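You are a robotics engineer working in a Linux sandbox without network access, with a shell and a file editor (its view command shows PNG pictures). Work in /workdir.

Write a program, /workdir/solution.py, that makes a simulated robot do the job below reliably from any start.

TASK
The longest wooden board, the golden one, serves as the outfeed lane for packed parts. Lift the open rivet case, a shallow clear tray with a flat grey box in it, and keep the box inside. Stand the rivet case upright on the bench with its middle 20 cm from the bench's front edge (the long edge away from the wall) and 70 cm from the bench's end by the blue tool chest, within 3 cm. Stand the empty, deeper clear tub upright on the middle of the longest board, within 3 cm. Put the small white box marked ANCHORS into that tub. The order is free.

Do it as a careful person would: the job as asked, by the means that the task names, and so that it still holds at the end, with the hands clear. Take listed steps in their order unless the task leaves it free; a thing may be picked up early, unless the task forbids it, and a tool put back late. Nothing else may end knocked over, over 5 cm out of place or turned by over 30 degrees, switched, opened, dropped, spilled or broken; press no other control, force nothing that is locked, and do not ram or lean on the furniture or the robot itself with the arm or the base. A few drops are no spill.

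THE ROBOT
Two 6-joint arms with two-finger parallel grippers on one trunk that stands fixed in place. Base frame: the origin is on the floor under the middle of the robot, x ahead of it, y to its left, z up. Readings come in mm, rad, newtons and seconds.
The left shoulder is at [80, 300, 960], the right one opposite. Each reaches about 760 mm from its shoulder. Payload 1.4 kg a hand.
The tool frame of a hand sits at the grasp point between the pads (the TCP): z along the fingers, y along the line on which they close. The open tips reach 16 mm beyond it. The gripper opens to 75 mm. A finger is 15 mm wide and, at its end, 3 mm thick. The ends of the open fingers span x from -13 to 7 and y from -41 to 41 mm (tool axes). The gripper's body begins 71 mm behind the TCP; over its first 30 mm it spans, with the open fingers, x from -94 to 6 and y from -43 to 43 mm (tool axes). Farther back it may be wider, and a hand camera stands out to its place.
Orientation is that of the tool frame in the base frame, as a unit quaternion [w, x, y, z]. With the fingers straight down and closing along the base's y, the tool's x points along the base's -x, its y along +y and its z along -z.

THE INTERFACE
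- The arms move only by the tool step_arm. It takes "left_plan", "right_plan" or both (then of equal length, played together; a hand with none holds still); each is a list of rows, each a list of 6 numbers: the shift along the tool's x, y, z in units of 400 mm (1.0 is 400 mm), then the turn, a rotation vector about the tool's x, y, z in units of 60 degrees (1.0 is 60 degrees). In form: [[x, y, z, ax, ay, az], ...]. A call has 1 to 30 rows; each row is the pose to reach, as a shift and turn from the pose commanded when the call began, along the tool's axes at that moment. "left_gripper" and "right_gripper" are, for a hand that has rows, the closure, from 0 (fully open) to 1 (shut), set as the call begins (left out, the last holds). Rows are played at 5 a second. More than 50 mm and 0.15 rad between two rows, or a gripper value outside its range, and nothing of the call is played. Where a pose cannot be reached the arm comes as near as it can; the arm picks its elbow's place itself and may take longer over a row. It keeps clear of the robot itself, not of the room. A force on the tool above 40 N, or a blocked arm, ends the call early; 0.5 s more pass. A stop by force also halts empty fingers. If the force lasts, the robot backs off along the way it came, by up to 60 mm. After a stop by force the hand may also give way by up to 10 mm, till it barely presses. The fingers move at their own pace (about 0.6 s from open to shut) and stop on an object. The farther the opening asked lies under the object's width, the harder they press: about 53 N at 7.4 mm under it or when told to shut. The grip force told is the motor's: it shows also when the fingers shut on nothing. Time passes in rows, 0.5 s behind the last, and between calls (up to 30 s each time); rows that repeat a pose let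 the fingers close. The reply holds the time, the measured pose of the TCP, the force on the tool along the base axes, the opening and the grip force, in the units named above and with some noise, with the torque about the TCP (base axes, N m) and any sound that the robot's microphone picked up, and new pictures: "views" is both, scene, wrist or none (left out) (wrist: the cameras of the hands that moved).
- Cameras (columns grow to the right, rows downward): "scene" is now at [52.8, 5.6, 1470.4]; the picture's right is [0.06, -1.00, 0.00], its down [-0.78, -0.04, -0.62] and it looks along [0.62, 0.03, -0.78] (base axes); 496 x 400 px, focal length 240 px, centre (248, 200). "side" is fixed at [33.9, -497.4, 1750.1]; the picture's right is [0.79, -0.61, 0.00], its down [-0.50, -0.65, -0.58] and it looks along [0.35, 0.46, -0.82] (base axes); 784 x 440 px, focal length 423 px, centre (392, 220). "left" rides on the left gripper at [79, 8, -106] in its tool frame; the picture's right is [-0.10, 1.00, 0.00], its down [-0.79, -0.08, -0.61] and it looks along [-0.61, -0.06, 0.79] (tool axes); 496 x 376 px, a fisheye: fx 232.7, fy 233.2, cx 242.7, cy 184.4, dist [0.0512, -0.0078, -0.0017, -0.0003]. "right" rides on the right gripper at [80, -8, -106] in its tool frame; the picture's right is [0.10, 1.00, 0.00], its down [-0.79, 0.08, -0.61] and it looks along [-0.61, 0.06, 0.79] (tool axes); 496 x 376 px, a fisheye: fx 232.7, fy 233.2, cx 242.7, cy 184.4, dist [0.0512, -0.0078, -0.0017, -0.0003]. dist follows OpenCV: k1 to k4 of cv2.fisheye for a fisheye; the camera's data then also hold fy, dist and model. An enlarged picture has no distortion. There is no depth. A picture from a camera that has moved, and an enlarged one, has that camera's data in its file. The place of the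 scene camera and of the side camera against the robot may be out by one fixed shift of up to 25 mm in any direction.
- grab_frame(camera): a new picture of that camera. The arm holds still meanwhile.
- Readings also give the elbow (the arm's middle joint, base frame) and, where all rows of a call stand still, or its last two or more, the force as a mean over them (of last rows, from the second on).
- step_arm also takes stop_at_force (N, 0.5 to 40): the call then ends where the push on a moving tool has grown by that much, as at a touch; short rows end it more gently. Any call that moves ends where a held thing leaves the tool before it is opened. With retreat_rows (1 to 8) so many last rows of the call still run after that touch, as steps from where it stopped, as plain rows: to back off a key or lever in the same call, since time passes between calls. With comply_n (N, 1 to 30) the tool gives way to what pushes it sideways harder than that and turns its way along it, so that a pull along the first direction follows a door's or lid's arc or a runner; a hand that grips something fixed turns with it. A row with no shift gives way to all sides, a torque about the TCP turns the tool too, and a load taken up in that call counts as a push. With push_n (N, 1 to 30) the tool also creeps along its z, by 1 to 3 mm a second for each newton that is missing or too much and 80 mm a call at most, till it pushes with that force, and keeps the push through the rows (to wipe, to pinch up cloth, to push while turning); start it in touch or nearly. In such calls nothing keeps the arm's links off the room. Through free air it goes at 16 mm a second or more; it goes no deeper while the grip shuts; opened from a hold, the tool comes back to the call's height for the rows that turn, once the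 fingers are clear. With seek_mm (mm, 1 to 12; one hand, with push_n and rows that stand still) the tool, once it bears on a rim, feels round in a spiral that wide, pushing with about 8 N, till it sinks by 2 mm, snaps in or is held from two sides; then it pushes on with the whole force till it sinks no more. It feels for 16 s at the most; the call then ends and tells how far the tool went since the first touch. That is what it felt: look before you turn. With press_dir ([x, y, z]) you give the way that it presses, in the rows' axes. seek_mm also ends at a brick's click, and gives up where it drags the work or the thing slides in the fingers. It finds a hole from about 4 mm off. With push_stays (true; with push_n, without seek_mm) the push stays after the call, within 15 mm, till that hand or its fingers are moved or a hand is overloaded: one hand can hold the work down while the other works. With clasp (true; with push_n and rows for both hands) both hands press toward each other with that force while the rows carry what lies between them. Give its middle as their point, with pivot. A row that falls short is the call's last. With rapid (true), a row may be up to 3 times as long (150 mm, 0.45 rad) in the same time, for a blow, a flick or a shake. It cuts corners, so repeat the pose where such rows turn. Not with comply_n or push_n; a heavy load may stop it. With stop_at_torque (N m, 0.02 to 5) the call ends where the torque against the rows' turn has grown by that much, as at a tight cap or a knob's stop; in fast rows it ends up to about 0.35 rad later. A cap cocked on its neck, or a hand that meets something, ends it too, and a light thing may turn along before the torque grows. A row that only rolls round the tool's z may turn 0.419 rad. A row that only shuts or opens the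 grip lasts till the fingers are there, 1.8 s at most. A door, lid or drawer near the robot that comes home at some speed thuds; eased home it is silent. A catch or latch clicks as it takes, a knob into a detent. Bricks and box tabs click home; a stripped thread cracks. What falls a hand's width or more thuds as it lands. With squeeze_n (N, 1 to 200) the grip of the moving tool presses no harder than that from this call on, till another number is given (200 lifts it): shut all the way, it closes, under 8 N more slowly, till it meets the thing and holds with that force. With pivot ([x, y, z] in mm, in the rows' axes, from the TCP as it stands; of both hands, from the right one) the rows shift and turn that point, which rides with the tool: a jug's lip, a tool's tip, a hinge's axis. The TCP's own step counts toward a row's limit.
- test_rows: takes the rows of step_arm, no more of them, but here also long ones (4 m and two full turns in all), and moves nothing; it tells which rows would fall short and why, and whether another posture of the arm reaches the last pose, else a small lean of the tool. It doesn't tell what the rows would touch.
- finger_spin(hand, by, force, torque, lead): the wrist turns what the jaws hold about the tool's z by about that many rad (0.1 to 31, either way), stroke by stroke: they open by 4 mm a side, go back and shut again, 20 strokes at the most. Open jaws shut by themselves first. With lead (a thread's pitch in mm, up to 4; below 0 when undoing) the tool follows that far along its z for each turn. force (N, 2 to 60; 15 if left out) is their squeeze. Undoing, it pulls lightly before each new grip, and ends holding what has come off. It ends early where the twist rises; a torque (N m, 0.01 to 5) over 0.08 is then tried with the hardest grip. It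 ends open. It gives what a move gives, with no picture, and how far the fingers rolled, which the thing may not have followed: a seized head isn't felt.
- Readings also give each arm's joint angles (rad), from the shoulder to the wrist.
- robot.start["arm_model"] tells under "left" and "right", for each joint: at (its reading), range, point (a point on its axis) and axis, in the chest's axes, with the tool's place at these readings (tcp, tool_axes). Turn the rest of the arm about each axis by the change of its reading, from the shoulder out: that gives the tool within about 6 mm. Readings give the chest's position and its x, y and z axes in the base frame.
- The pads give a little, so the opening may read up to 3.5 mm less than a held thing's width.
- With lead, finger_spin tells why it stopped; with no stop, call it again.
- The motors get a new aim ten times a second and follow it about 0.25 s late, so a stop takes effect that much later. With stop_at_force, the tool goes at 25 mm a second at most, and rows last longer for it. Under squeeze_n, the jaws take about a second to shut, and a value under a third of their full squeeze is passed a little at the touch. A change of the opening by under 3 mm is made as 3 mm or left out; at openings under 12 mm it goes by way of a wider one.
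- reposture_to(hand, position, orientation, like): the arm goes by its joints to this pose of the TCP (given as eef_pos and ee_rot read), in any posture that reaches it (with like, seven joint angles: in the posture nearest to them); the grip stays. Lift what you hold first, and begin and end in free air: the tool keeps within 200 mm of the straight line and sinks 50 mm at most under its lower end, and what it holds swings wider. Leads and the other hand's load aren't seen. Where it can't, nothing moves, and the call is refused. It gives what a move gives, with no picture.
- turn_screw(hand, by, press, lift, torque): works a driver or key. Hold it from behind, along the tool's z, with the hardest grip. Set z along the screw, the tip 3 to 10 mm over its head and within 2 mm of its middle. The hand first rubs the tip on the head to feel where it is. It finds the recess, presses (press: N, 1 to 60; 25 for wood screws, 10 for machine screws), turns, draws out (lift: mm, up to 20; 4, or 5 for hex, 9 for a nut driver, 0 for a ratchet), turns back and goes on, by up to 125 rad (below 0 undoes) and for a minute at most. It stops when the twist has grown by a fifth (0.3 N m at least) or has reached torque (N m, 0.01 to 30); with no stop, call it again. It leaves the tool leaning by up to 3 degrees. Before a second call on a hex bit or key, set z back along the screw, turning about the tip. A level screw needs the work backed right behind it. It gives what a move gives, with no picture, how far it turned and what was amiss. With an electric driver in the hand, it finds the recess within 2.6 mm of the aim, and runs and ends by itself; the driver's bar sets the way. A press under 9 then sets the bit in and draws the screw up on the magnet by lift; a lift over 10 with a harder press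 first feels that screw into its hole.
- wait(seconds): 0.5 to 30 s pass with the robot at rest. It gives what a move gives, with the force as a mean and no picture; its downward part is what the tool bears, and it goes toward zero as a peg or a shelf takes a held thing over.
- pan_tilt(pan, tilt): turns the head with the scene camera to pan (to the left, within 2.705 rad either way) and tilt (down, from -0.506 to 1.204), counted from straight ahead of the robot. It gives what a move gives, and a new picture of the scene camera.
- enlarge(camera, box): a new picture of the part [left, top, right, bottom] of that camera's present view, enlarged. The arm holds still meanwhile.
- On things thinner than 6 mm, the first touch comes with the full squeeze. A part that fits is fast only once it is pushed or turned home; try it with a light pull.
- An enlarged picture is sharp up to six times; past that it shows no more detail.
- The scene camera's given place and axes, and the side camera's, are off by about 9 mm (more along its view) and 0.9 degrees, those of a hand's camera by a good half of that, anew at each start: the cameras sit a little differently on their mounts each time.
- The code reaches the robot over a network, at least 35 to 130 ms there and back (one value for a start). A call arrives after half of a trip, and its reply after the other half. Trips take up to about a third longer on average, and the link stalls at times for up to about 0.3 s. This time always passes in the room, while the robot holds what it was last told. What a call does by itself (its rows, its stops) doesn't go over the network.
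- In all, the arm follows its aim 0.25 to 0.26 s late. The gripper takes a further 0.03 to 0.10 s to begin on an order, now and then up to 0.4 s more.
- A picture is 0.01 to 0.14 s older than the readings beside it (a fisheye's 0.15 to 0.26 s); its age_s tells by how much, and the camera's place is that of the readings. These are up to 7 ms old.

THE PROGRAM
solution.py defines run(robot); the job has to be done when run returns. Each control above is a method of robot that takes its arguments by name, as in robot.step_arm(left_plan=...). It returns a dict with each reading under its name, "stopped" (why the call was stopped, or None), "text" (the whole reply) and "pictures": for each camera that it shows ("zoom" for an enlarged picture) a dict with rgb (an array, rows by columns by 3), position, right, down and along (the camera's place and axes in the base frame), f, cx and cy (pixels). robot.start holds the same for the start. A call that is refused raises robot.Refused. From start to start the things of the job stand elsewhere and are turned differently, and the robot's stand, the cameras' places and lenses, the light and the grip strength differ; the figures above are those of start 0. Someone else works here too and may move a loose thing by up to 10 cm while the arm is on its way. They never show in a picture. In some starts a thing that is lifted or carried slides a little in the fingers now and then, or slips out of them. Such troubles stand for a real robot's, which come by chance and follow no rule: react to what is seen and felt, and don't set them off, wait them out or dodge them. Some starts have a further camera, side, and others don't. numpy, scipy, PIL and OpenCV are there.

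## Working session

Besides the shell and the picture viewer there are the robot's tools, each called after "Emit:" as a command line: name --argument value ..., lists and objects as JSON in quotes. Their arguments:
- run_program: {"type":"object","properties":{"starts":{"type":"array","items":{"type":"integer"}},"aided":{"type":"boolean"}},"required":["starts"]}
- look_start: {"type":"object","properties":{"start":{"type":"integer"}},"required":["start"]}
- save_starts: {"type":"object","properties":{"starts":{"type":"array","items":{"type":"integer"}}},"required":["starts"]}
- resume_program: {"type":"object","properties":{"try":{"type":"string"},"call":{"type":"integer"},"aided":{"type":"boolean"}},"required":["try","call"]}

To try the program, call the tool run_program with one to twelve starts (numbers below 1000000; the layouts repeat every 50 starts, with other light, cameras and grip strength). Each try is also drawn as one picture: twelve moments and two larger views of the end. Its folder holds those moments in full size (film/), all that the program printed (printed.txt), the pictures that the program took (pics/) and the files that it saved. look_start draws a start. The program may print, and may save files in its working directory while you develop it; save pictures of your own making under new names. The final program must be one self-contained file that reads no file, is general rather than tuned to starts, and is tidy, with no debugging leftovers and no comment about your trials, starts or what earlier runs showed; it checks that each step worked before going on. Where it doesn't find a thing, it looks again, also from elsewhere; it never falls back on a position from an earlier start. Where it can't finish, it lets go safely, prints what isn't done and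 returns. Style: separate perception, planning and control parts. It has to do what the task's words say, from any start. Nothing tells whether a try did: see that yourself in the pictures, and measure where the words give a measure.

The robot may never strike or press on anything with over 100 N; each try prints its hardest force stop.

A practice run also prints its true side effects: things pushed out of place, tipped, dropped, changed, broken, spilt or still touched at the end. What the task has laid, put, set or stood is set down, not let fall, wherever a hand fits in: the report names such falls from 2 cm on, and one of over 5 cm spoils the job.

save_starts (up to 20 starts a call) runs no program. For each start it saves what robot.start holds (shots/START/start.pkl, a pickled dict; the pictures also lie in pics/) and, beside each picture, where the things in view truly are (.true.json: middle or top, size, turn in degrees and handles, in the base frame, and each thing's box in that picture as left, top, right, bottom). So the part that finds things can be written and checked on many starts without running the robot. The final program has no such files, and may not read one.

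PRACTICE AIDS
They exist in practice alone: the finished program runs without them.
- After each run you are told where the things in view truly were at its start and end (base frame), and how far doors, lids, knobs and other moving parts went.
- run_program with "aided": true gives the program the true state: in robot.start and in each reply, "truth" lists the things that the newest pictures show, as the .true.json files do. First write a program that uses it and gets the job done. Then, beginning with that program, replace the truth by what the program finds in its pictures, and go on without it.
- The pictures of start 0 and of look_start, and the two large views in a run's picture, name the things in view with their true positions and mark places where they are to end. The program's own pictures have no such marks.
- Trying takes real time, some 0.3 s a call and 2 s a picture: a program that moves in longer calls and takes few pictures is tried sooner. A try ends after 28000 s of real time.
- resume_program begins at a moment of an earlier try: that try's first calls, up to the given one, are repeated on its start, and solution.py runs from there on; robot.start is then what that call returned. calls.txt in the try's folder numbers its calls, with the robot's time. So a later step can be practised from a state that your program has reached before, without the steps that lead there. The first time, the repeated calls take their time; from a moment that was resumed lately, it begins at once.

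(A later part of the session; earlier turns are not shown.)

View /workdir/view/m0.png

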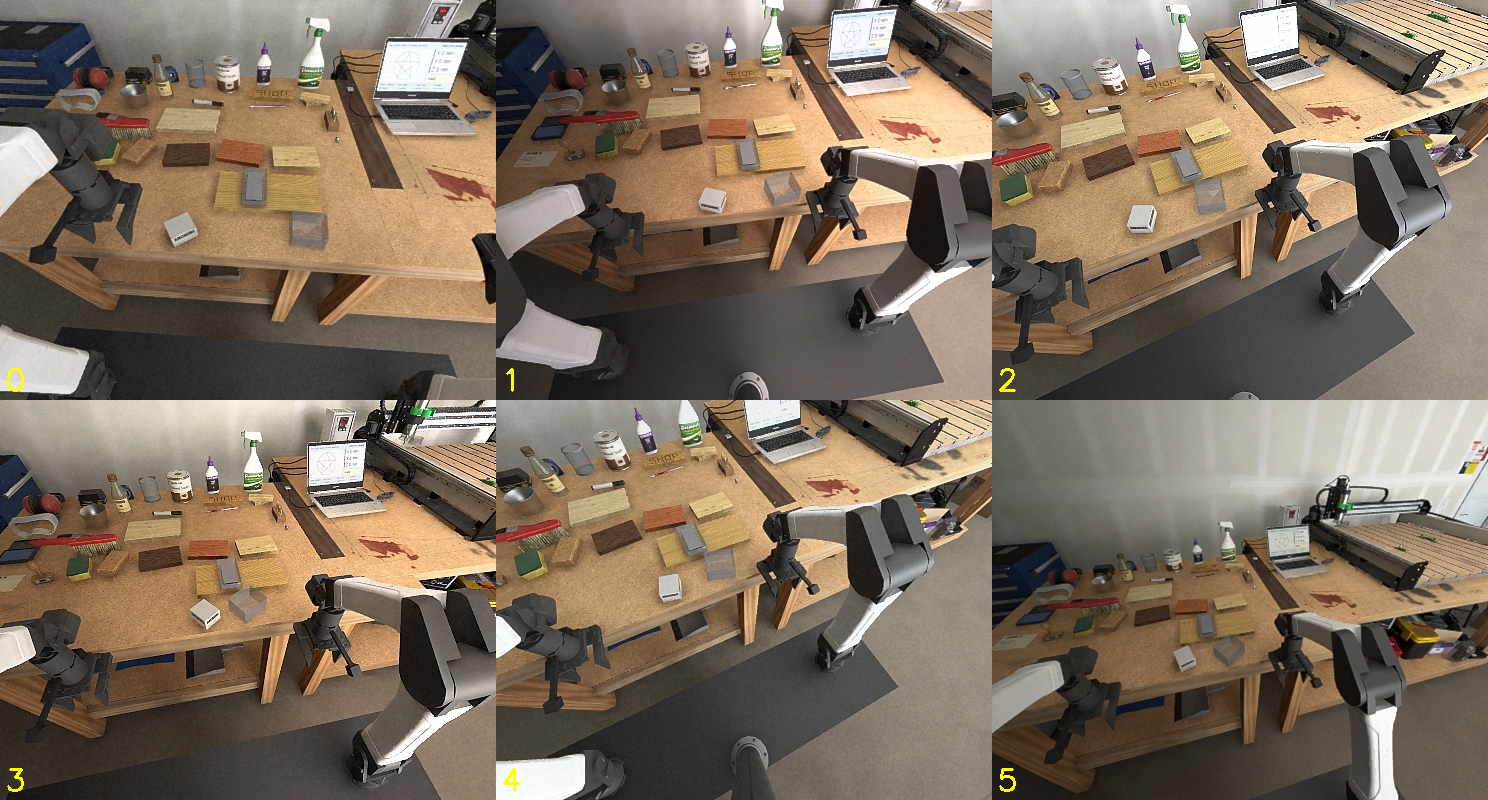

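View /workdir/view/m6.png

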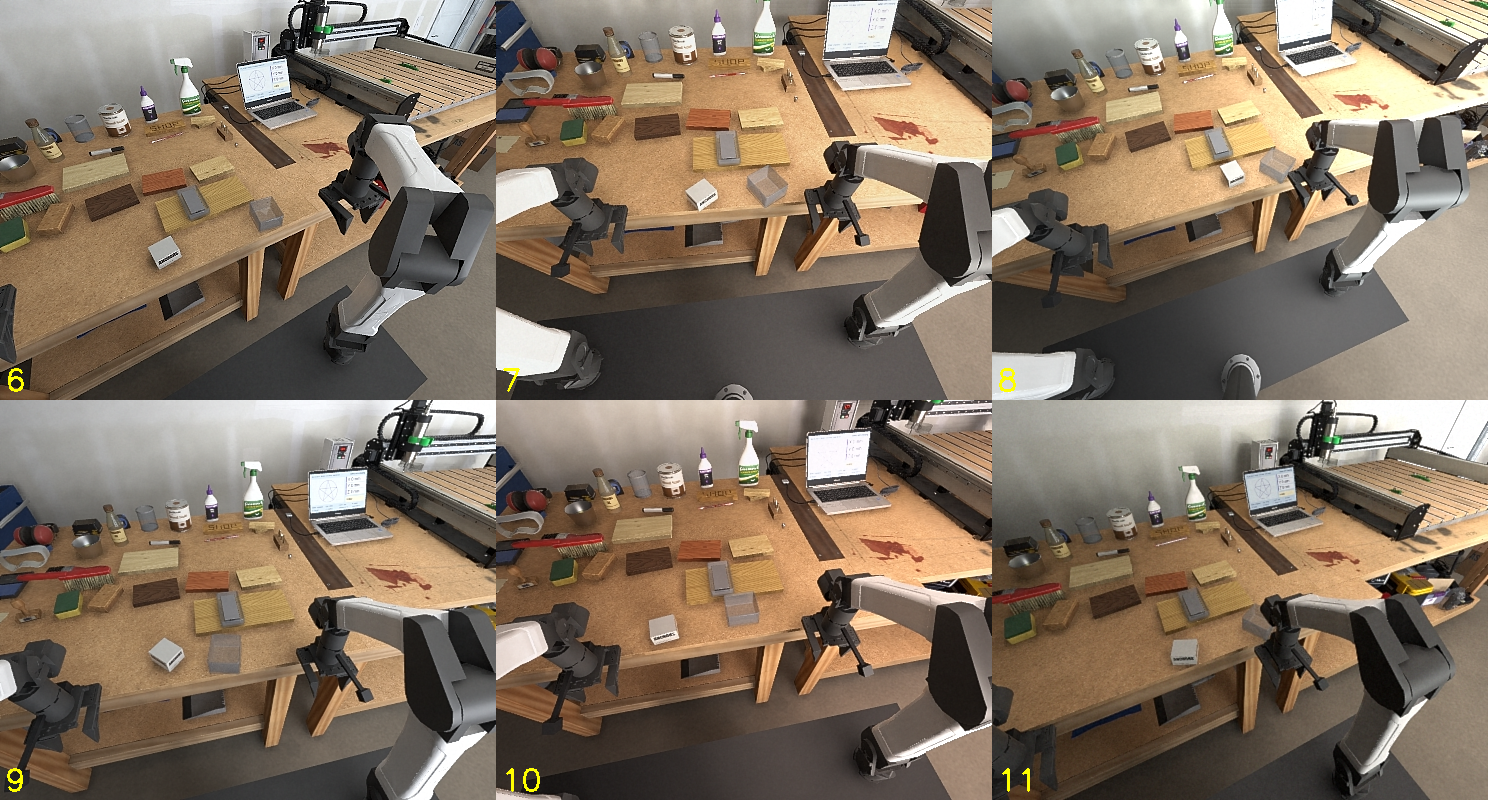

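```bash
cd /workdir && cat > kin.py <<'E'
import numpy as np, pickle
from scipy.spatial.transform import Rotation as Rot
class Chain:
    def __init__(s, start, side):
        m=start['arm_model'][side]
        k=[i for i,a in enumerate(m['axis']) if np.linalg.norm(a)>.5]
        s.k=k
        s.at=np.array(m['at'])[k]; s.rng=np.array(m['range'])[k]
        c=np.array(start['chest position'])
        s.pt=np.array(m['point'])[k]+c; s.ax=np.array(m['axis'])[k]; s.ax/=np.linalg.norm(s.ax,axis=1)[:,None]
        s.p0=np.array(m['tcp'])+c; s.R0=Rot.from_matrix(np.array(m['tool_axes']).T).as_matrix()
    def fk(s,q,jac=False):
        R=np.eye(3);t=np.zeros(3);A=[];P=[]
        for i in range(6):
            A.append(R@s.ax[i]);P.append(R@s.pt[i]+t)
            r=Rot.from_rotvec(s.ax[i]*(q[i]-s.at[i])).as_matrix()
            t=t+R@(s.pt[i]-r@s.pt[i]);R=R@r
        p=R@s.p0+t
        if jac:
            A=np.array(A);P=np.array(P)
            return p,R@s.R0,np.vstack([np.cross(A,p-P).T,A.T]),P
        return p,R@s.R0
    def ik(s,p,R,q=None):
        q=s.at.copy() if q is None else q.copy()
        for it in range(60):
            pp,RR,J,_=s.fk(q,True)
            e=np.r_[p-pp,200*Rot.from_matrix(R@RR.T).as_rotvec()]
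            J=J.copy();J[3:]*=200
            if np.linalg.norm(e)<.05:break
            dq=J.T@np.linalg.solve(J@J.T+25*np.eye(6),e)
            dq*=min(1,.4/np.abs(dq).max())
            q=np.clip(q+dq,s.rng[:,0],s.rng[:,1])
        return q,np.linalg.norm(e)
def ori(az,tilt):
    D=np.diag([-1.,1,-1])
    return Rot.from_euler('ZY',[az,-tilt],degrees=True).as_matrix()@D
if __name__=='__main__':
    st=pickle.load(open('shots/0/start.pkl','rb'))
    L=Chain(st,'left');Rr=Chain(st,'right')
    def mintilt(c,p,az):
        for t in range(0,91,3):
            q,e=c.ik(np.array(p,float),ori(az,t))
            if e<.5: return t,np.round(q,2)
        return None
    for (x,y) in [(540,10),(590,-40),(590,-90),(590,-140),(640,-90),(640,-140),(690,-40),(690,-140)]:
        print('case',x,y)
        for dx in (0,-45):
            print('  dx',dx,'L',mintilt(L,(x+dx,y+33,960),0),'R',mintilt(Rr,(x+dx,y-33,960),0))
        print('  goal L',mintilt(L,(x-5,y+200,945),0),' tub R',mintilt(Rr,(x,y-40,985),15))
E
python3 kin.py
```

```text
case 540 10
  dx 0 L (30, array([0.53, 0.93, 0.59, 1.17, 1.83, 0.47])) R (33, array([0.58, 0.92, 0.61, 1.11, 1.87, 0.5 ]))
  dx -45 L (21, array([0.55, 0.9 , 0.61, 1.32, 1.76, 0.52])) R (24, array([0.6 , 0.9 , 0.61, 1.28, 1.8 , 0.56]))
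  goal L (12, array([0.18, 0.97, 0.52, 1.44, 1.61, 0.18]))  tub R (33, array([0.54, 0.86, 0.63, 1.09, 1.72, 0.23]))
case 590 -40
  dx 0 L (45, array([0.61, 1.1 , 0.36, 0.99, 1.98, 0.45])) R (36, array([0.45, 0.98, 0.54, 1.05, 1.83, 0.37]))
  dx -45 L (36, array([0.63, 1.12, 0.24, 1.25, 1.92, 0.53])) R (27, array([0.47, 0.94, 0.55, 1.22, 1.78, 0.42]))
  goal L (27, array([0.28, 0.93, 0.64, 1.12, 1.7 , 0.25]))  tub R (36, array([0.41, 0.94, 0.5 , 1.07, 1.66, 0.12]))
case 590 -90
  dx 0 L (54, array([0.7 , 1.09, 0.46, 0.77, 2.12, 0.46])) R (30, array([0.35, 1.06, 0.33, 1.25, 1.74, 0.31]))
  dx -45 L (45, array([0.73, 1.08, 0.39, 1.03, 2.06, 0.56])) R (21, array([0.36, 0.99, 0.43, 1.38, 1.7 , 0.34]))
  goal L (30, array([0.38, 0.97, 0.56, 1.11, 1.76, 0.33]))  tub R (33, array([0.32, 0.89, 0.58, 1.1 , 1.6 , 0.04]))
case 590 -140
  dx 0 L (63, array([0.79, 1.26, 0.24, 0.7 , 2.26, 0.43])) R (27, array([0.25, 1.  , 0.44, 1.25, 1.68, 0.23]))
  dx -45 L (57, array([0.83, 1.05, 0.57, 0.72, 2.24, 0.54])) R (18, array([0.26, 0.94, 0.52, 1.38, 1.65, 0.25]))
  goal L (36, array([0.48, 0.95, 0.64, 0.98, 1.84, 0.4 ]))  tub R (30, array([ 0.22,  0.89,  0.55,  1.17,  1.55, -0.04]))
case 640 -90
  dx 0 L (66, array([0.67, 1.11, 0.6 , 0.38, 2.18, 0.31])) R (42, array([0.34, 0.98, 0.57, 0.88, 1.8 , 0.26]))
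  dx -45 L (54, array([0.7 , 1.21, 0.24, 0.88, 2.12, 0.46])) R (33, array([0.35, 0.93, 0.6 , 1.06, 1.76, 0.3 ]))
  goal L (39, array([0.36, 1.11, 0.36, 1.02, 1.79, 0.28]))  tub R (42, array([0.29, 0.98, 0.48, 0.95, 1.59, 0.02]))
case 640 -140
  dx 0 L (75, array([0.76, 1.3 , 0.35, 0.27, 2.3 , 0.24])) R (39, array([0.24, 0.95, 0.61, 0.91, 1.72, 0.19]))
  dx -45 L (66, array([0.79, 1.13, 0.53, 0.47, 2.28, 0.39])) R (30, array([0.25, 0.9 , 0.64, 1.09, 1.7 , 0.22]))
  goal L (45, array([0.46, 1.06, 0.52, 0.83, 1.89, 0.33]))  tub R (39, array([ 0.2 ,  1.01,  0.39,  1.06,  1.53, -0.05]))
case 690 -40
  dx 0 L (69, array([0.56, 1.14, 0.58, 0.27, 2.09, 0.22])) R (57, array([0.42, 1.1 , 0.52, 0.58, 1.92, 0.24]))
  dx -45 L (57, array([0.58, 1.11, 0.48, 0.64, 2.05, 0.34])) R (48, array([0.43, 1.  , 0.6 , 0.75, 1.89, 0.3 ]))
  goal L (48, array([0.26, 1.03, 0.6 , 0.69, 1.76, 0.17]))  tub R (57, array([0.35, 1.01, 0.59, 0.55, 1.65, 0.05]))
case 690 -140
  dx 0 L None R (48, array([0.23, 1.11, 0.4 , 0.81, 1.74, 0.16]))
  dx -45 L (78, array([0.76, 1.25, 0.5 , 0.1 , 2.31, 0.19])) R (39, array([0.24, 1.01, 0.5 , 0.96, 1.72, 0.19]))
  goal L (57, array([0.44, 1.08, 0.61, 0.51, 1.94, 0.25]))  tub R (51, array([ 0.17,  0.97,  0.59,  0.69,  1.5 , -0.06]))
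```

```bash
cd /workdir && cat > solution.py <<'E'
import numpy as np, pickle
from scipy.spatial.transform import Rotation as Rot
LOG=[]
def ori(az,tilt):
    return Rot.from_euler('ZY',[az,-tilt],degrees=True).as_matrix()@np.diag([-1.,1,-1])
def pose(r,h):
    w,x,y,z=r[h+'_ee_rot']
    return np.array(r[h+'_eef_pos'],float),Rot.from_quat([x,y,z,w]).as_matrix()
class A:
    def __init__(s,robot,h):
        s.r=robot;s.h=h;s.p,s.R=pose(robot.start,h)
    def move(s,p,R,step=40,hold=2,**kw):
        p=np.array(p,float)
        d=s.R.T@(p-s.p);rv=Rot.from_matrix(s.R.T@R).as_rotvec()
        n=int(max(1,np.ceil(np.linalg.norm(d)/step),np.ceil(np.linalg.norm(rv)/.12)))
        rows=[list(np.r_[d/400,rv/np.radians(60)]*min(1,(i+1)/n)) for i in range(n+hold)]
        r=s.r.step_arm(**{s.h+'_plan':rows},**kw)
        s.p,s.R=p,R
        pm,Rm=pose(r,s.h)
        print(s.h,'cmd',p,'err',np.round(pm-p,1),np.round(Rot.from_matrix(Rm@R.T).as_rotvec(degrees=True),2),r['stopped'],'t',r['time_s'],'F',r[s.h+'_wrist_force'])
        LOG.append(('move',r))
        return r
def run(robot):
    L=A(robot,'left');R=A(robot,'right')
    LOG.append(('start',robot.start))
    L.move(L.p+[0,0,160],ori(0,0));r=R.move(R.p+[0,0,160],ori(0,0))
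    print(r['text'])
    L.move([250,480,1100],ori(20,0));R.move([250,-480,1100],ori(-20,0))
    r=robot.pan_tilt(pan=0,tilt=.8);LOG.append(('pan',r));print(r['text'])
    for box in ([0,0,496,400],[180,140,340,270],[200,170,283,237],[0,100,165,233]):
        r=robot.enlarge(camera='scene',box=box);LOG.append(('zoom',r));print(r['text'])
        z=r['pictures']['zoom'];print({k:(v if k!='rgb' else v.shape) for k,v in z.items()})
    r=R.move([430,-170,1100],ori(0,0),views='both')
    for box in ([0,0,496,376],[140,100,340,260]):
        r=robot.enlarge(camera='right',box=box);LOG.append(('zoom',r));print(r['text'])
        z=r['pictures']['zoom'];print({k:(v if k!='rgb' else v.shape) for k,v in z.items()})
    r=R.move([430,-170,1020],ori(0,0),views='both')
    r=R.move([430,-170,1080],ori(0,30),views='both')
    r=R.move([520,-120,1060],ori(0,40),views='both')
    r=R.move([420,-50,1200],ori(90,0),views='both')
    r=robot.enlarge(camera='scene',box=[150,20,400,220]);LOG.append(('zoom',r))
    r=R.move([420,0,1200],ori(90,70),views='both')
    r=robot.enlarge(camera='scene',box=[200,20,450,220]);LOG.append(('zoom',r))
    r=robot.enlarge(camera='side',box=[250,20,600,300]);LOG.append(('zoom',r))
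    pickle.dump(LOG,open('log.pkl','wb'))
E
```

```text
(no output)
```

Emit:
run_program --starts '[1]' --aided true

```text
start 1: the program ran to its end; ended at 20 s after 20 calls; force stops 0; side effects: none; picture: runs/002_start1/film.png
truly, at the start (base frame, mm): rivet case middle [590.0, -90.0, 950.0], turned -90.0 degrees; bench wing top top [870.0, 180.0, 920.0], turned -90.0 degrees; wall anchor tub middle [429.0, -174.0, 946.0], turned -80.0 degrees; oak sign board middle [590.0, -130.0, 929.0], turned -90.0 degrees; box of anchors middle [422.0, 39.0, 940.0], turned 68.0 degrees; box of rivets middle [590.0, -90.0, 950.0], turned -90.0 degrees; sanding block middle [735.0, 305.0, 935.0], turned -18.0 degrees; sponge middle [725.0, 415.0, 936.0]
truly, at the end (base frame, mm): rivet case middle [590.0, -90.0, 950.0], turned -90.0 degrees; bench wing top top [870.0, 180.0, 920.0], turned -90.0 degrees; wall anchor tub middle [449.0, -92.0, 946.0], turned -81.0 degrees; oak sign board middle [590.0, -130.0, 929.0], turned -90.0 degrees; box of anchors middle [422.0, 39.0, 940.0], turned 68.0 degrees; box of rivets middle [590.0, -90.0, 950.0], turned -90.0 degrees; cherry blank middle [762.0, -35.0, 929.0], turned -99.0 degrees; sanding block middle [735.0, 305.0, 935.0], turned -18.0 degrees; pine blank middle [750.0, -220.0, 929.0], turned -87.0 degrees; sponge middle [725.0, 415.0, 936.0]
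y of its own
{'position': array([  61.2,   -0. , 1481. ]), 'right': array([-6.e-04, -1.e+00,  0.e+00]), 'down': array([-7.160e-01,  5.000e-04, -6.981e-01]), 'along': array([ 6.981e-01, -5.000e-04, -7.160e-01]), 'f': 217.1, 'cx': 248.0, 'cy': 200.0, 'age_s': 0.027, 'rgb': (400, 496, 3)}
3.08 times; it has an f, cx and cy of its own
{'position': array([  61.2,   -0. , 1481. ]), 'right': array([-6.e-04, -1.e+00,  0.e+00]), 'down': array([-7.160e-01,  5.000e-04, -6.981e-01]), 'along': array([ 6.981e-01, -4.000e-04, -7.160e-01]), 'f': 668.0, 'cx': 211.1, 'cy': 184.6, 'age_s': 0.047, 'rgb': (400, 496, 3)}
5.97 times; it has an f, cx and cy of its own
{'position': array([  61.2,   -0. , 1481. ]), 'right': array([-6.e-04, -1.e+00,  0.e+00]), 'down': array([-7.160e-01,  5.000e-04, -6.981e-01]), 'along': array([ 6.981e-01, -4.000e-04, -7.160e-01]), 'f': 1296.1, 'cx': 286.8, 'cy': 179.1, 'age_s': 0.024, 'rgb': (400, 496, 3)}
3.01 times; it has an f, cx and cy of its own
{'position': array([  61.2,   -0. , 1481. ]), 'right': array([-6.e-04, -1.e+00,  0.e+00]), 'down': array([-7.160e-01,  5.000e-04, -6.981e-01]), 'along': array([ 6.981e-01, -4.000e-04, -7.160e-01]), 'f': 652.6, 'cx': 745.5, 'cy': 300.7, 'age_s': 0.02, 'rgb': (400, 496, 3)}
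right cmd [ 430. -170. 1100.] err [-109.1  -54.   -67. ] [ 0.34 -1.26  4.36] None t 7.8 F [-3.9, -0.8, -2.3]
0.50 times; it has an f, cx and cy of its own
{'position': array([ 239. , -238.3, 1136.5]), 'right': array([-0.1739,  0.9848,  0.0031]), 'down': array([0.7649, 0.133 , 0.6303]), 'along': array([ 0.6203,  0.112 , -0.7763]), 'f': 115.6, 'cx': 247.8, 'cy': 247.8, 'age_s': 0.175, 'rgb': (496, 496, 3)}
2.26 times; it has an f, cx and cy of its own
{'position': array([ 239. , -238.3, 1136.5]), 'right': array([-0.1739,  0.9848,  0.0032]), 'down': array([0.7648, 0.133 , 0.6304]), 'along': array([ 0.6203,  0.112 , -0.7763]), 'f': 524.8, 'cx': 255.2, 'cy': 259.5, 'age_s': 0.195, 'rgb': (496, 496, 3)}
right cmd [ 430. -170. 1020.] err [-105.9  -52.5  -65.5] [ 0.34 -1.03  4.36] None t 9.5 F [3.1, 0.6, 2.2]
right cmd [ 430. -170. 1080.] err [-108.9  -53.7  -67.5] [ 0.18 -0.05  4.2 ] None t 11.6 F [2.3, 0.1, 2.2]
right cmd [ 520. -120. 1060.] err [-115.1  -48.4  -67. ] [ 0.17 -0.75  4.21] None t 13.2 F [-3.7, -2.4, -1.8]
right cmd [ 420.  -50. 1200.] err [ -83.3  -74.4 -110.6] [ 11.05 -11.22 -23.66] None t 16.1 F [-4.0, -2.6, -4.1]
right cmd [ 420.    0. 1200.] err [ -65.6  -78.8 -102.3] [  9.84 -10.56 -23.27] None t 19.4 F [1.5, 0.7, 1.4]
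```

```bash
cd /workdir && ls runs/002_start1 runs/002_start1/* && cat runs/002_start1/printed.txt | cut -c1-400 && cat runs/002_start1/calls.txt | cut -c1-300; python3 -c "
import pickle
L=pickle.load(open('runs/002_start1/log.pkl','rb'))
for k,r in L:
    if k=='move': print([l for l in r['text'].split('\n') if not l.startswith(('left_','right_','chest','head'))][:4], r['right_eef_pos'], r['right_joint angles'])
print(L[-4][1].keys()); print(L[-4][1]['truth'])
" | cut -c1-1500
```

```text
runs/002_start1/calls.txt
runs/002_start1/film.png
runs/002_start1/log.pkl
runs/002_start1/printed.txt
runs/002_start1/solution.py

runs/002_start1:
calls.txt
film
film.png
log.pkl
pics
printed.txt
solution.py

runs/002_start1/film:
00_0s.png
01_6s.png
02_6s.png
03_8s.png
04_10s.png
05_12s.png
06_12s.png
07_13s.png
08_16s.png
09_19s.png
10_19s.png
11_20s.png

runs/002_start1/pics:
000_left.json
000_left.png
000_right.json
000_right.png
000_scene.json
000_scene.png
000_side.json
000_side.png
005_scene.json
005_scene.png
006_zoom.json
006_zoom.png
007_zoom.json
007_zoom.png
008_zoom.json
008_zoom.png
009_zoom.json
009_zoom.png
010_right.json
010_right.png
010_scene.json
010_scene.png
011_zoom.json
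011_zoom.png
012_zoom.json
012_zoom.png
013_right.json
013_right.png
013_scene.json
013_scene.png
014_right.json
014_right.png
014_scene.json
014_scene.png
015_right.json
015_right.png
015_scene.json
015_scene.png
016_right.json
016_right.png
016_scene.json
016_scene.png
017_zoom.json
017_zoom.png
018_right.json
018_right.png
018_scene.json
018_scene.png
019_zoom.json
019_zoom.png
020_zoom.json
020_zoom.png
left cmd [ 306.5  299.8 1045. ] err [ -2.    0.3 -12.6] [ 0.34 -0.11 -0.46] None t 1.6 F [-5.5, -0.4, -3.8]
right cmd [ 307.5 -302.8 1044.7] err [ -1.   -0.5 -11.2] [-0.23 -0.57 -0.11] None t 3.2 F [-3.5, 0.3, -2.3]
time_s: 3.2
left_eef_pos: [304.5, 300.1, 1032.5]
left_ee_rot: [0.001, 0.004, 1.0, 0.003]
left_wrist_force: [-2.1, 0.6, -1.9]
left_wrist_torque: [0.01, -0.04, -0.02]
left_grip_width: 75.0
left_grasp_force: 0.0
left_joint angles: [0.003, 0.079, 0.0, 1.532, 1.527, 1.576, -0.003]
left_elbow: [100.9, 299.9, 1222.9]
right_eef_pos: [306.5, -303.3, 1033.5]
right_ee_rot: [0.005, 0.001, 1.0, -0.002]
right_wrist_force: [-3.5, 0.3, -2.3]
right_wrist_torque: [-0.07, -0.01, -0.01]
right_grip_width: 75.0
right_grasp_force: 0.0
right_joint angles: [-0.009, 0.082, 0.0, 1.525, 1.525, 1.574, -0.007]
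right_elbow: [102.1, -300.0, 1223.0]
right hand out of reach, approached as far as the arm can: row 5 (row 5: joint 4 at its end (1 is at the shoulder); short by 11.0 mm and 0.0 rad)
right joints allow a turn about the tool's z of: [2.094, -2.094]
chest position: [0.1, -0.1, 959.8]
chest axes: [[1.0, 0.0, 0.0], [0.0, 1.0, 0.0], [0.0, 0.0, 1.0]]
head pan, tilt: [-0.147, 0.977]
left cmd [ 250.  480. 1100.] err [  54.4 -170.9  -67.3] [ -0.07  -0.25 -18.74] None t 4.1 F [2.9, -0.8, 1.6]
right cmd [ 250. -480. 1100.] err [ 56.3 168.7 -66.2] [-0.42 -0.39 18.74] None t 4.9 F [0.1, 0.2, 0.0]
time_s: 6.2
left_eef_pos: [304.4, 309.2, 1032.7]
left_ee_rot: [0.002, -0.011, 1.0, -0.001]
left_wrist_force: [2.6, 0.3, 0.8]
left_wrist_torque: [0.04, 0.0, 0.03]
left_grip_width: 75.0
left_grasp_force: 0.1
left_joint angles: [-0.035, 0.077, 0.0, 1.534, 1.527, 1.569, -0.016]
left_elbow: [100.1, 301.0, 1223.0]
right_eef_pos: [306.3, -311.3, 1033.8]
right_ee_rot: [0.004, 0.011, 1.0, -0.003]
right_wrist_force: [0.2, 0.7, -1.2]
right_wrist_torque: [0.02, -0.02, -0.01]
right_grip_width: 75.0
right_grasp_force: 0.3
right_joint angles: [-0.04, 0.08, 0.0, 1.525, 1.527, 1.576, -0.019]
right_elbow: [100.9, -302.1, 1223.0]
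chest position: [0.1, -0.1, 959.8]
chest axes: [[1.0, 0.0, 0.0], [0.0, 1.0, 0.0], [0.0, 0.0, 1.0]]
head pan, tilt: [0.0, 0.798]
1.00 times; it has an f, cx and cy of its own
{'position': array([  61.2,   -0. , 1481. ]), 'right': array([-6.e-04, -1.e+00,  0.e+00]), 'down': array([-7.160e-01,  5.000e-04, -6.981e-01]), 'along': array([ 6.981e-01, -5.000e-04, -7.160e-01]), 'f': 217.1, 'cx': 248.0, 'cy': 200.0, 'age_s': 0.027, 'rgb': (400, 496, 3)}
3.08 times; it has an f, cx and cy of its own
{'position': array([  61.2,   -0. , 1481. ]), 'right': array([-6.e-04, -1.e+00,  0.e+00]), 'down': array([-7.160e-01,  5.000e-04, -6.981e-01]), 'along': array([ 6.981e-01, -4.000e-04, -7.160e-01]), 'f': 668.0, 'cx': 211.1, 'cy': 184.6, 'age_s': 0.047, 'rgb': (400, 496, 3)}
5.97 times; it has an f, cx and cy of its own
{'position': array([  61.2,   -0. , 1481. ]), 'right': array([-6.e-04, -1.e+00,  0.e+00]), 'down': array([-7.160e-01,  5.000e-04, -6.981e-01]), 'along': array([ 6.981e-01, -4.000e-04, -7.160e-01]), 'f': 1296.1, 'cx': 286.8, 'cy': 179.1, 'age_s': 0.024, 'rgb': (400, 496, 3)}
3.01 times; it has an f, cx and cy of its own
{'position': array([  61.2,   -0. , 1481. ]), 'right': array([-6.e-04, -1.e+00,  0.e+00]), 'down': array([-7.160e-01,  5.000e-04, -6.981e-01]), 'along': array([ 6.981e-01, -4.000e-04, -7.160e-01]), 'f': 652.6, 'cx': 745.5, 'cy': 300.7, 'age_s': 0.02, 'rgb': (400, 496, 3)}
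right cmd [ 430. -170. 1100.] err [-109.1  -54.   -67. ] [ 0.34 -1.26  4.36] None t 7.8 F [-3.9, -0.8, -2.3]
0.50 times; it has an f, cx and cy of its own
{'position': array([ 239. , -238.3, 1136.5]), 'right': array([-0.1739,  0.9848,  0.0031]), 'down': array([0.7649, 0.133 , 0.6303]), 'along': array([ 0.6203,  0.112 , -0.7763]), 'f': 115.6, 'cx': 247.8, 'cy': 247.8, 'age_s': 0.175, 'rgb': (496, 496, 3)}
2.26 times; it has an f, cx and cy of its own
{'position': array([ 239. , -238.3, 1136.5]), 'right': array([-0.1739,  0.9848,  0.0032]), 'down': array([0.7648, 0.133 , 0.6304]), 'along': array([ 0.6203,  0.112 , -0.7763]), 'f': 524.8, 'cx': 255.2, 'cy': 259.5, 'age_s': 0.195, 'rgb': (496, 496, 3)}
right cmd [ 430. -170. 1020.] err [-105.9  -52.5  -65.5] [ 0.34 -1.03  4.36] None t 9.5 F [3.1, 0.6, 2.2]
right cmd [ 430. -170. 1080.] err [-108.9  -53.7  -67.5] [ 0.18 -0.05  4.2 ] None t 11.6 F [2.3, 0.1, 2.2]
right cmd [ 520. -120. 1060.] err [-115.1  -48.4  -67. ] [ 0.17 -0.75  4.21] None t 13.2 F [-3.7, -2.4, -1.8]
right cmd [ 420.  -50. 1200.] err [ -83.3  -74.4 -110.6] [ 11.05 -11.22 -23.66] None t 16.1 F [-4.0, -2.6, -4.1]
right cmd [ 420.    0. 1200.] err [ -65.6  -78.8 -102.3] [  9.84 -10.56 -23.27] None t 19.4 F [1.5, 0.7, 1.4]
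1 1.6 s step_arm
2 3.2 s step_arm
3 4.1 s step_arm
4 4.9 s step_arm
5 6.2 s pan_tilt
6 6.3 s enlarge
7 6.4 s enlarge
8 6.5 s enlarge
9 6.6 s enlarge
10 7.8 s step_arm
11 8.0 s enlarge
12 8.1 s enlarge
13 9.5 s step_arm
14 11.6 s step_arm
15 13.2 s step_arm
16 16.1 s step_arm
17 16.2 s enlarge
18 19.4 s step_arm
19 19.5 s enlarge
20 19.6 s enlarge
['time_s: 1.6', 'left hand out of reach, approached as far as the arm can: row 5 (row 5: joint 4 at its end (1 is at the shoulder); short by 12.0 mm and 0.0 rad)', "left joints allow a turn about the tool's z of: [2.094, -2.094]"] [307.5, -303.0, 884.7] [-0.005, 0.138, 0.0, 2.065, 0.93, 1.578, -0.005]
['time_s: 3.2', 'right hand out of reach, approached as far as the arm can: row 5 (row 5: joint 4 at its end (1 is at the shoulder); short by 11.0 mm and 0.0 rad)', "right joints allow a turn about the tool's z of: [2.094, -2.094]"] [306.5, -303.3, 1033.5] [-0.009, 0.082, 0.0, 1.525, 1.525, 1.574, -0.007]
['time_s: 4.1', 'left hand out of reach, approached as far as the arm can: row 1 (row 1: joint 4 at its end (1 is at the shoulder); short by 30.0 mm and 0.052 rad)', "left joints allow a turn about the tool's z of: [1.92, -1.92]"] [306.6, -303.2, 1033.5] [-0.009, 0.082, 0.0, 1.525, 1.525, 1.574, -0.007]
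['time_s: 4.9', 'right hand out of reach, approached as far as the arm can: row 1 (row 1: joint 4 at its end (1 is at the shoulder); short by 30.0 mm and 0.052 rad)', "right joints allow a turn about the tool's z of: [2.094, -1.92]"] [306.3, -311.3, 1033.8] [-0.04, 0.08, 0.0, 1.525, 1.527, 1.576, -0.019]
['time_s: 7.8', 'right hand out of reach, approached as far as the arm can: row 3 (row 3: joint 4 at its end (1 is at the shoulder); short by 30.0 mm and 0.035 rad)', "right joints allow a turn about the tool's z of: [1.92, -2.269]"] [320.9, -224.0, 1033.0] [0.253, 0.162, 0.0, 1.433, 1.522, 1.569, 0.178]
['time_s: 9.5', "right joints allow a turn about the tool's z of: [1.92, -2.269]"] [324.1, -222.5, 954.5] [0.255, 0.162, 0.0, 1.749, 1.211, 1.569, 0.18]
['time_s: 11.6', "right joints allow a turn about the tool's z of: [1.92, -2.443]"] [321.1, -223.7, 1012.5] [0.325, -0.304, 0.0, 1.991, 0.941, 1.693, 0.22]
['time_s: 13.2', "right joints allow a turn about the tool's z of: [1.745, -2.443]"] [404.9, -168.4, 993.0] [0.435, -0.077, 0.0, 1.958, 0.583, 1.799, 0.279]
['time_s: 16.1', 'right hand out of reach, approached as far as the arm can: row 11 (row 11: joint 4 at its end (1 is at the shoulder); short by 10.0 mm and 0.087 rad)', "right joints allow a turn about the tool's z of: [0.349, -1.571]"] [336.7, -124.4, 1089.4] [0.642, 0.202, 0.0, 1.148, 1.518, 1.59, -0.517]
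['time_s: 19.4', "right joints allow a turn about the tool's z of: [2.269, -1.745]"] [354.4, -78.8, 1097.7] [0.351, -0.426, 0.0, 2.323, -0.127, 0.805, -0.283]
dict_keys(['stopped', 'text', '1.98 times; it has an f, cx and cy of its own', 'truth', 'pictures'])
[{'name': 'rivet case', 'centre': [590.0, -90.0, 950.0], 'size': [70.0, 130.0, 25.0], 'yaw': -90.0, 'tilt': 0, 'foot_top_z': [938.0, 963.0]}, {'name': 'bench wing top', 'top': [870.0, 180.0, 920.0], 'size': [1200.0, 900.0], 'yaw': -90.0}, {'name': 'wall anchor tub', 'centre': [449.0, -92.0, 946.0], 'size': [90.0, 80.0, 52.0], 'yaw': -81.0, 'tilt': 0, 'foot_top_z': [920.0, 972.0]}, {'name': 'oak sign board', 'centre': [590.0, -130.0, 929.0], 'size': [300.0, 140.0, 18.0], 'yaw': -90.0, 'tilt': 0, 'foot_top_z': [920.0, 938.0]}, {'name': 'box of anchors', 'centre': [422.0, 39.0, 940.0], 'size': [66.0, 56.0, 40.0], 'yaw': 68.0, 'tilt': 0, 'foot_top_z': [920.0, 960.0]}, {'name': 'box of rivets', 'centre': [590.0, -90.0, 950.0], 'size': [46.0, 106.0, 16.0], 'yaw': -90.0, 'tilt': 0, 'foot_top_z': [942.0, 958.0]}, {'name': 'sanding block', 'centre': [735.0, 305.0, 935.0], 'size': [110.0, 62.0, 30.0], 'yaw': -18.0, 'tilt': 0, 'foot_top_z': [920.0, 950.0]}, {'name': 'sponge', 'centre': [725.0, 415.0, 936.0], 'corners': [[775.0, 394.0, 949.0], [763.0, 453.0, 923.0], [675.0, 436.0, 923.0], [687.0, 377.0, 937.0]], 'top_z': 952.0}]
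```

View /workdir/runs/002_start1/film.png

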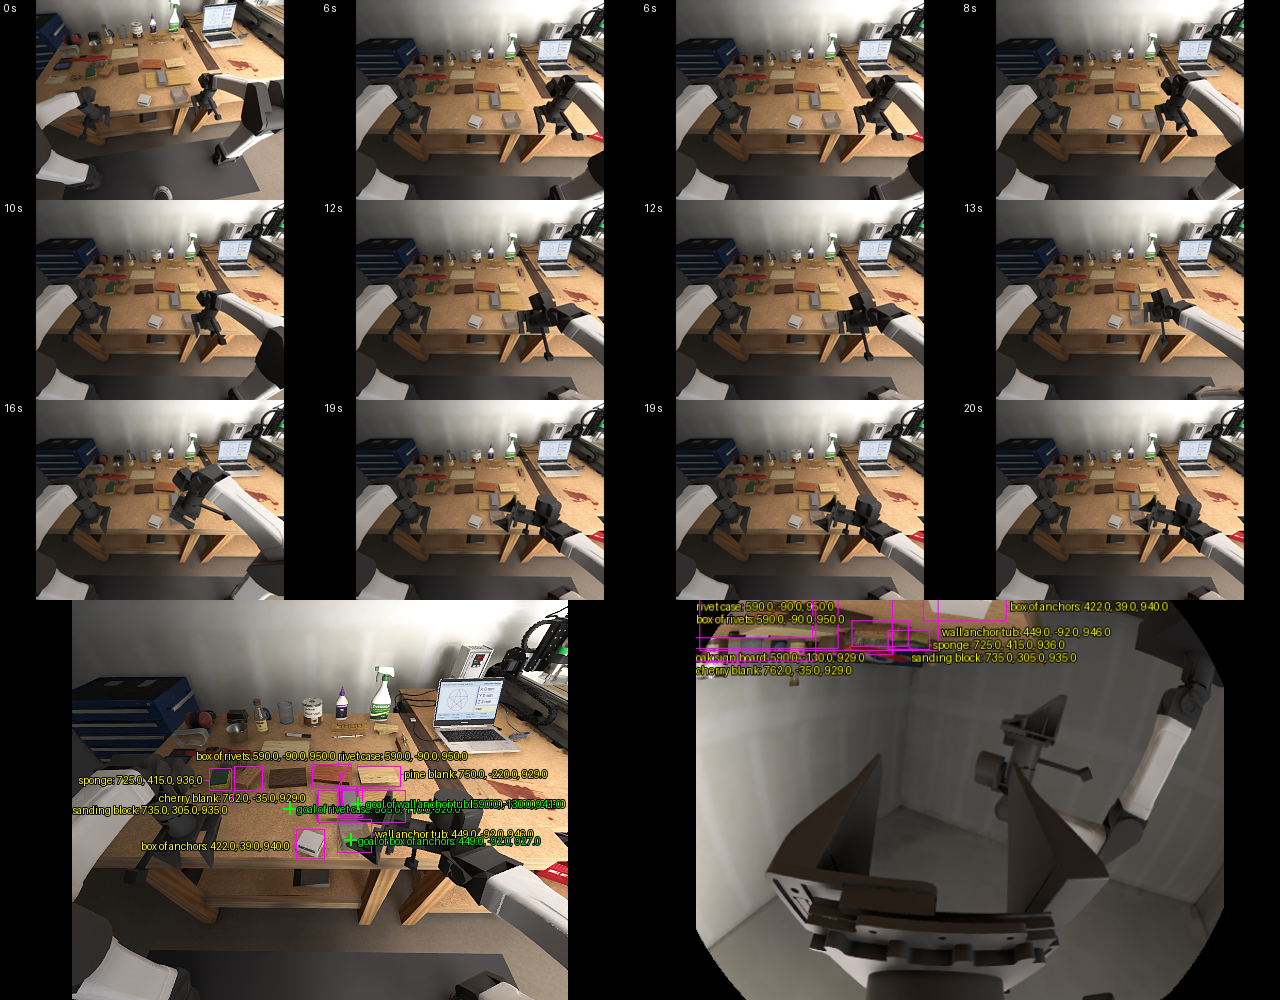

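```bash
cd /workdir && cat > mont.py <<'E'
import cv2,numpy as np,sys
def mont(files,out,cols=3,scale=1.0):
    ims=[cv2.imread(f) if isinstance(f,str) else f for f in files]
    ims=[cv2.resize(i,None,fx=scale,fy=scale,interpolation=cv2.INTER_CUBIC) for i in ims]
    h=max(i.shape[0] for i in ims);w=max(i.shape[1] for i in ims)
    rows=(len(ims)+cols-1)//cols
    M=np.zeros((rows*h,cols*w,3),np.uint8)
    for k,i in enumerate(ims):
        if isinstance(files[k],str): cv2.putText(i,files[k].split('/')[-1][:-4],(3,14),0,.5,(0,255,255),1)
        M[k//cols*h:k//cols*h+i.shape[0],k%cols*w:k%cols*w+i.shape[1]]=i
    cv2.imwrite(out,M)
if __name__=='__main__':
    mont(sys.argv[4:],sys.argv[1],int(sys.argv[2]),float(sys.argv[3]))
E
P=runs/002_start1/pics; python3 mont.py view/a.png 3 1 $P/007_zoom.png $P/008_zoom.png $P/009_zoom.png $P/011_zoom.png $P/012_zoom.png $P/015_right.png; python3 mont.py view/b.png 2 1 $P/017_zoom.png $P/019_zoom.png $P/020_zoom.png $P/014_right.png
```

```text
(no output)
```

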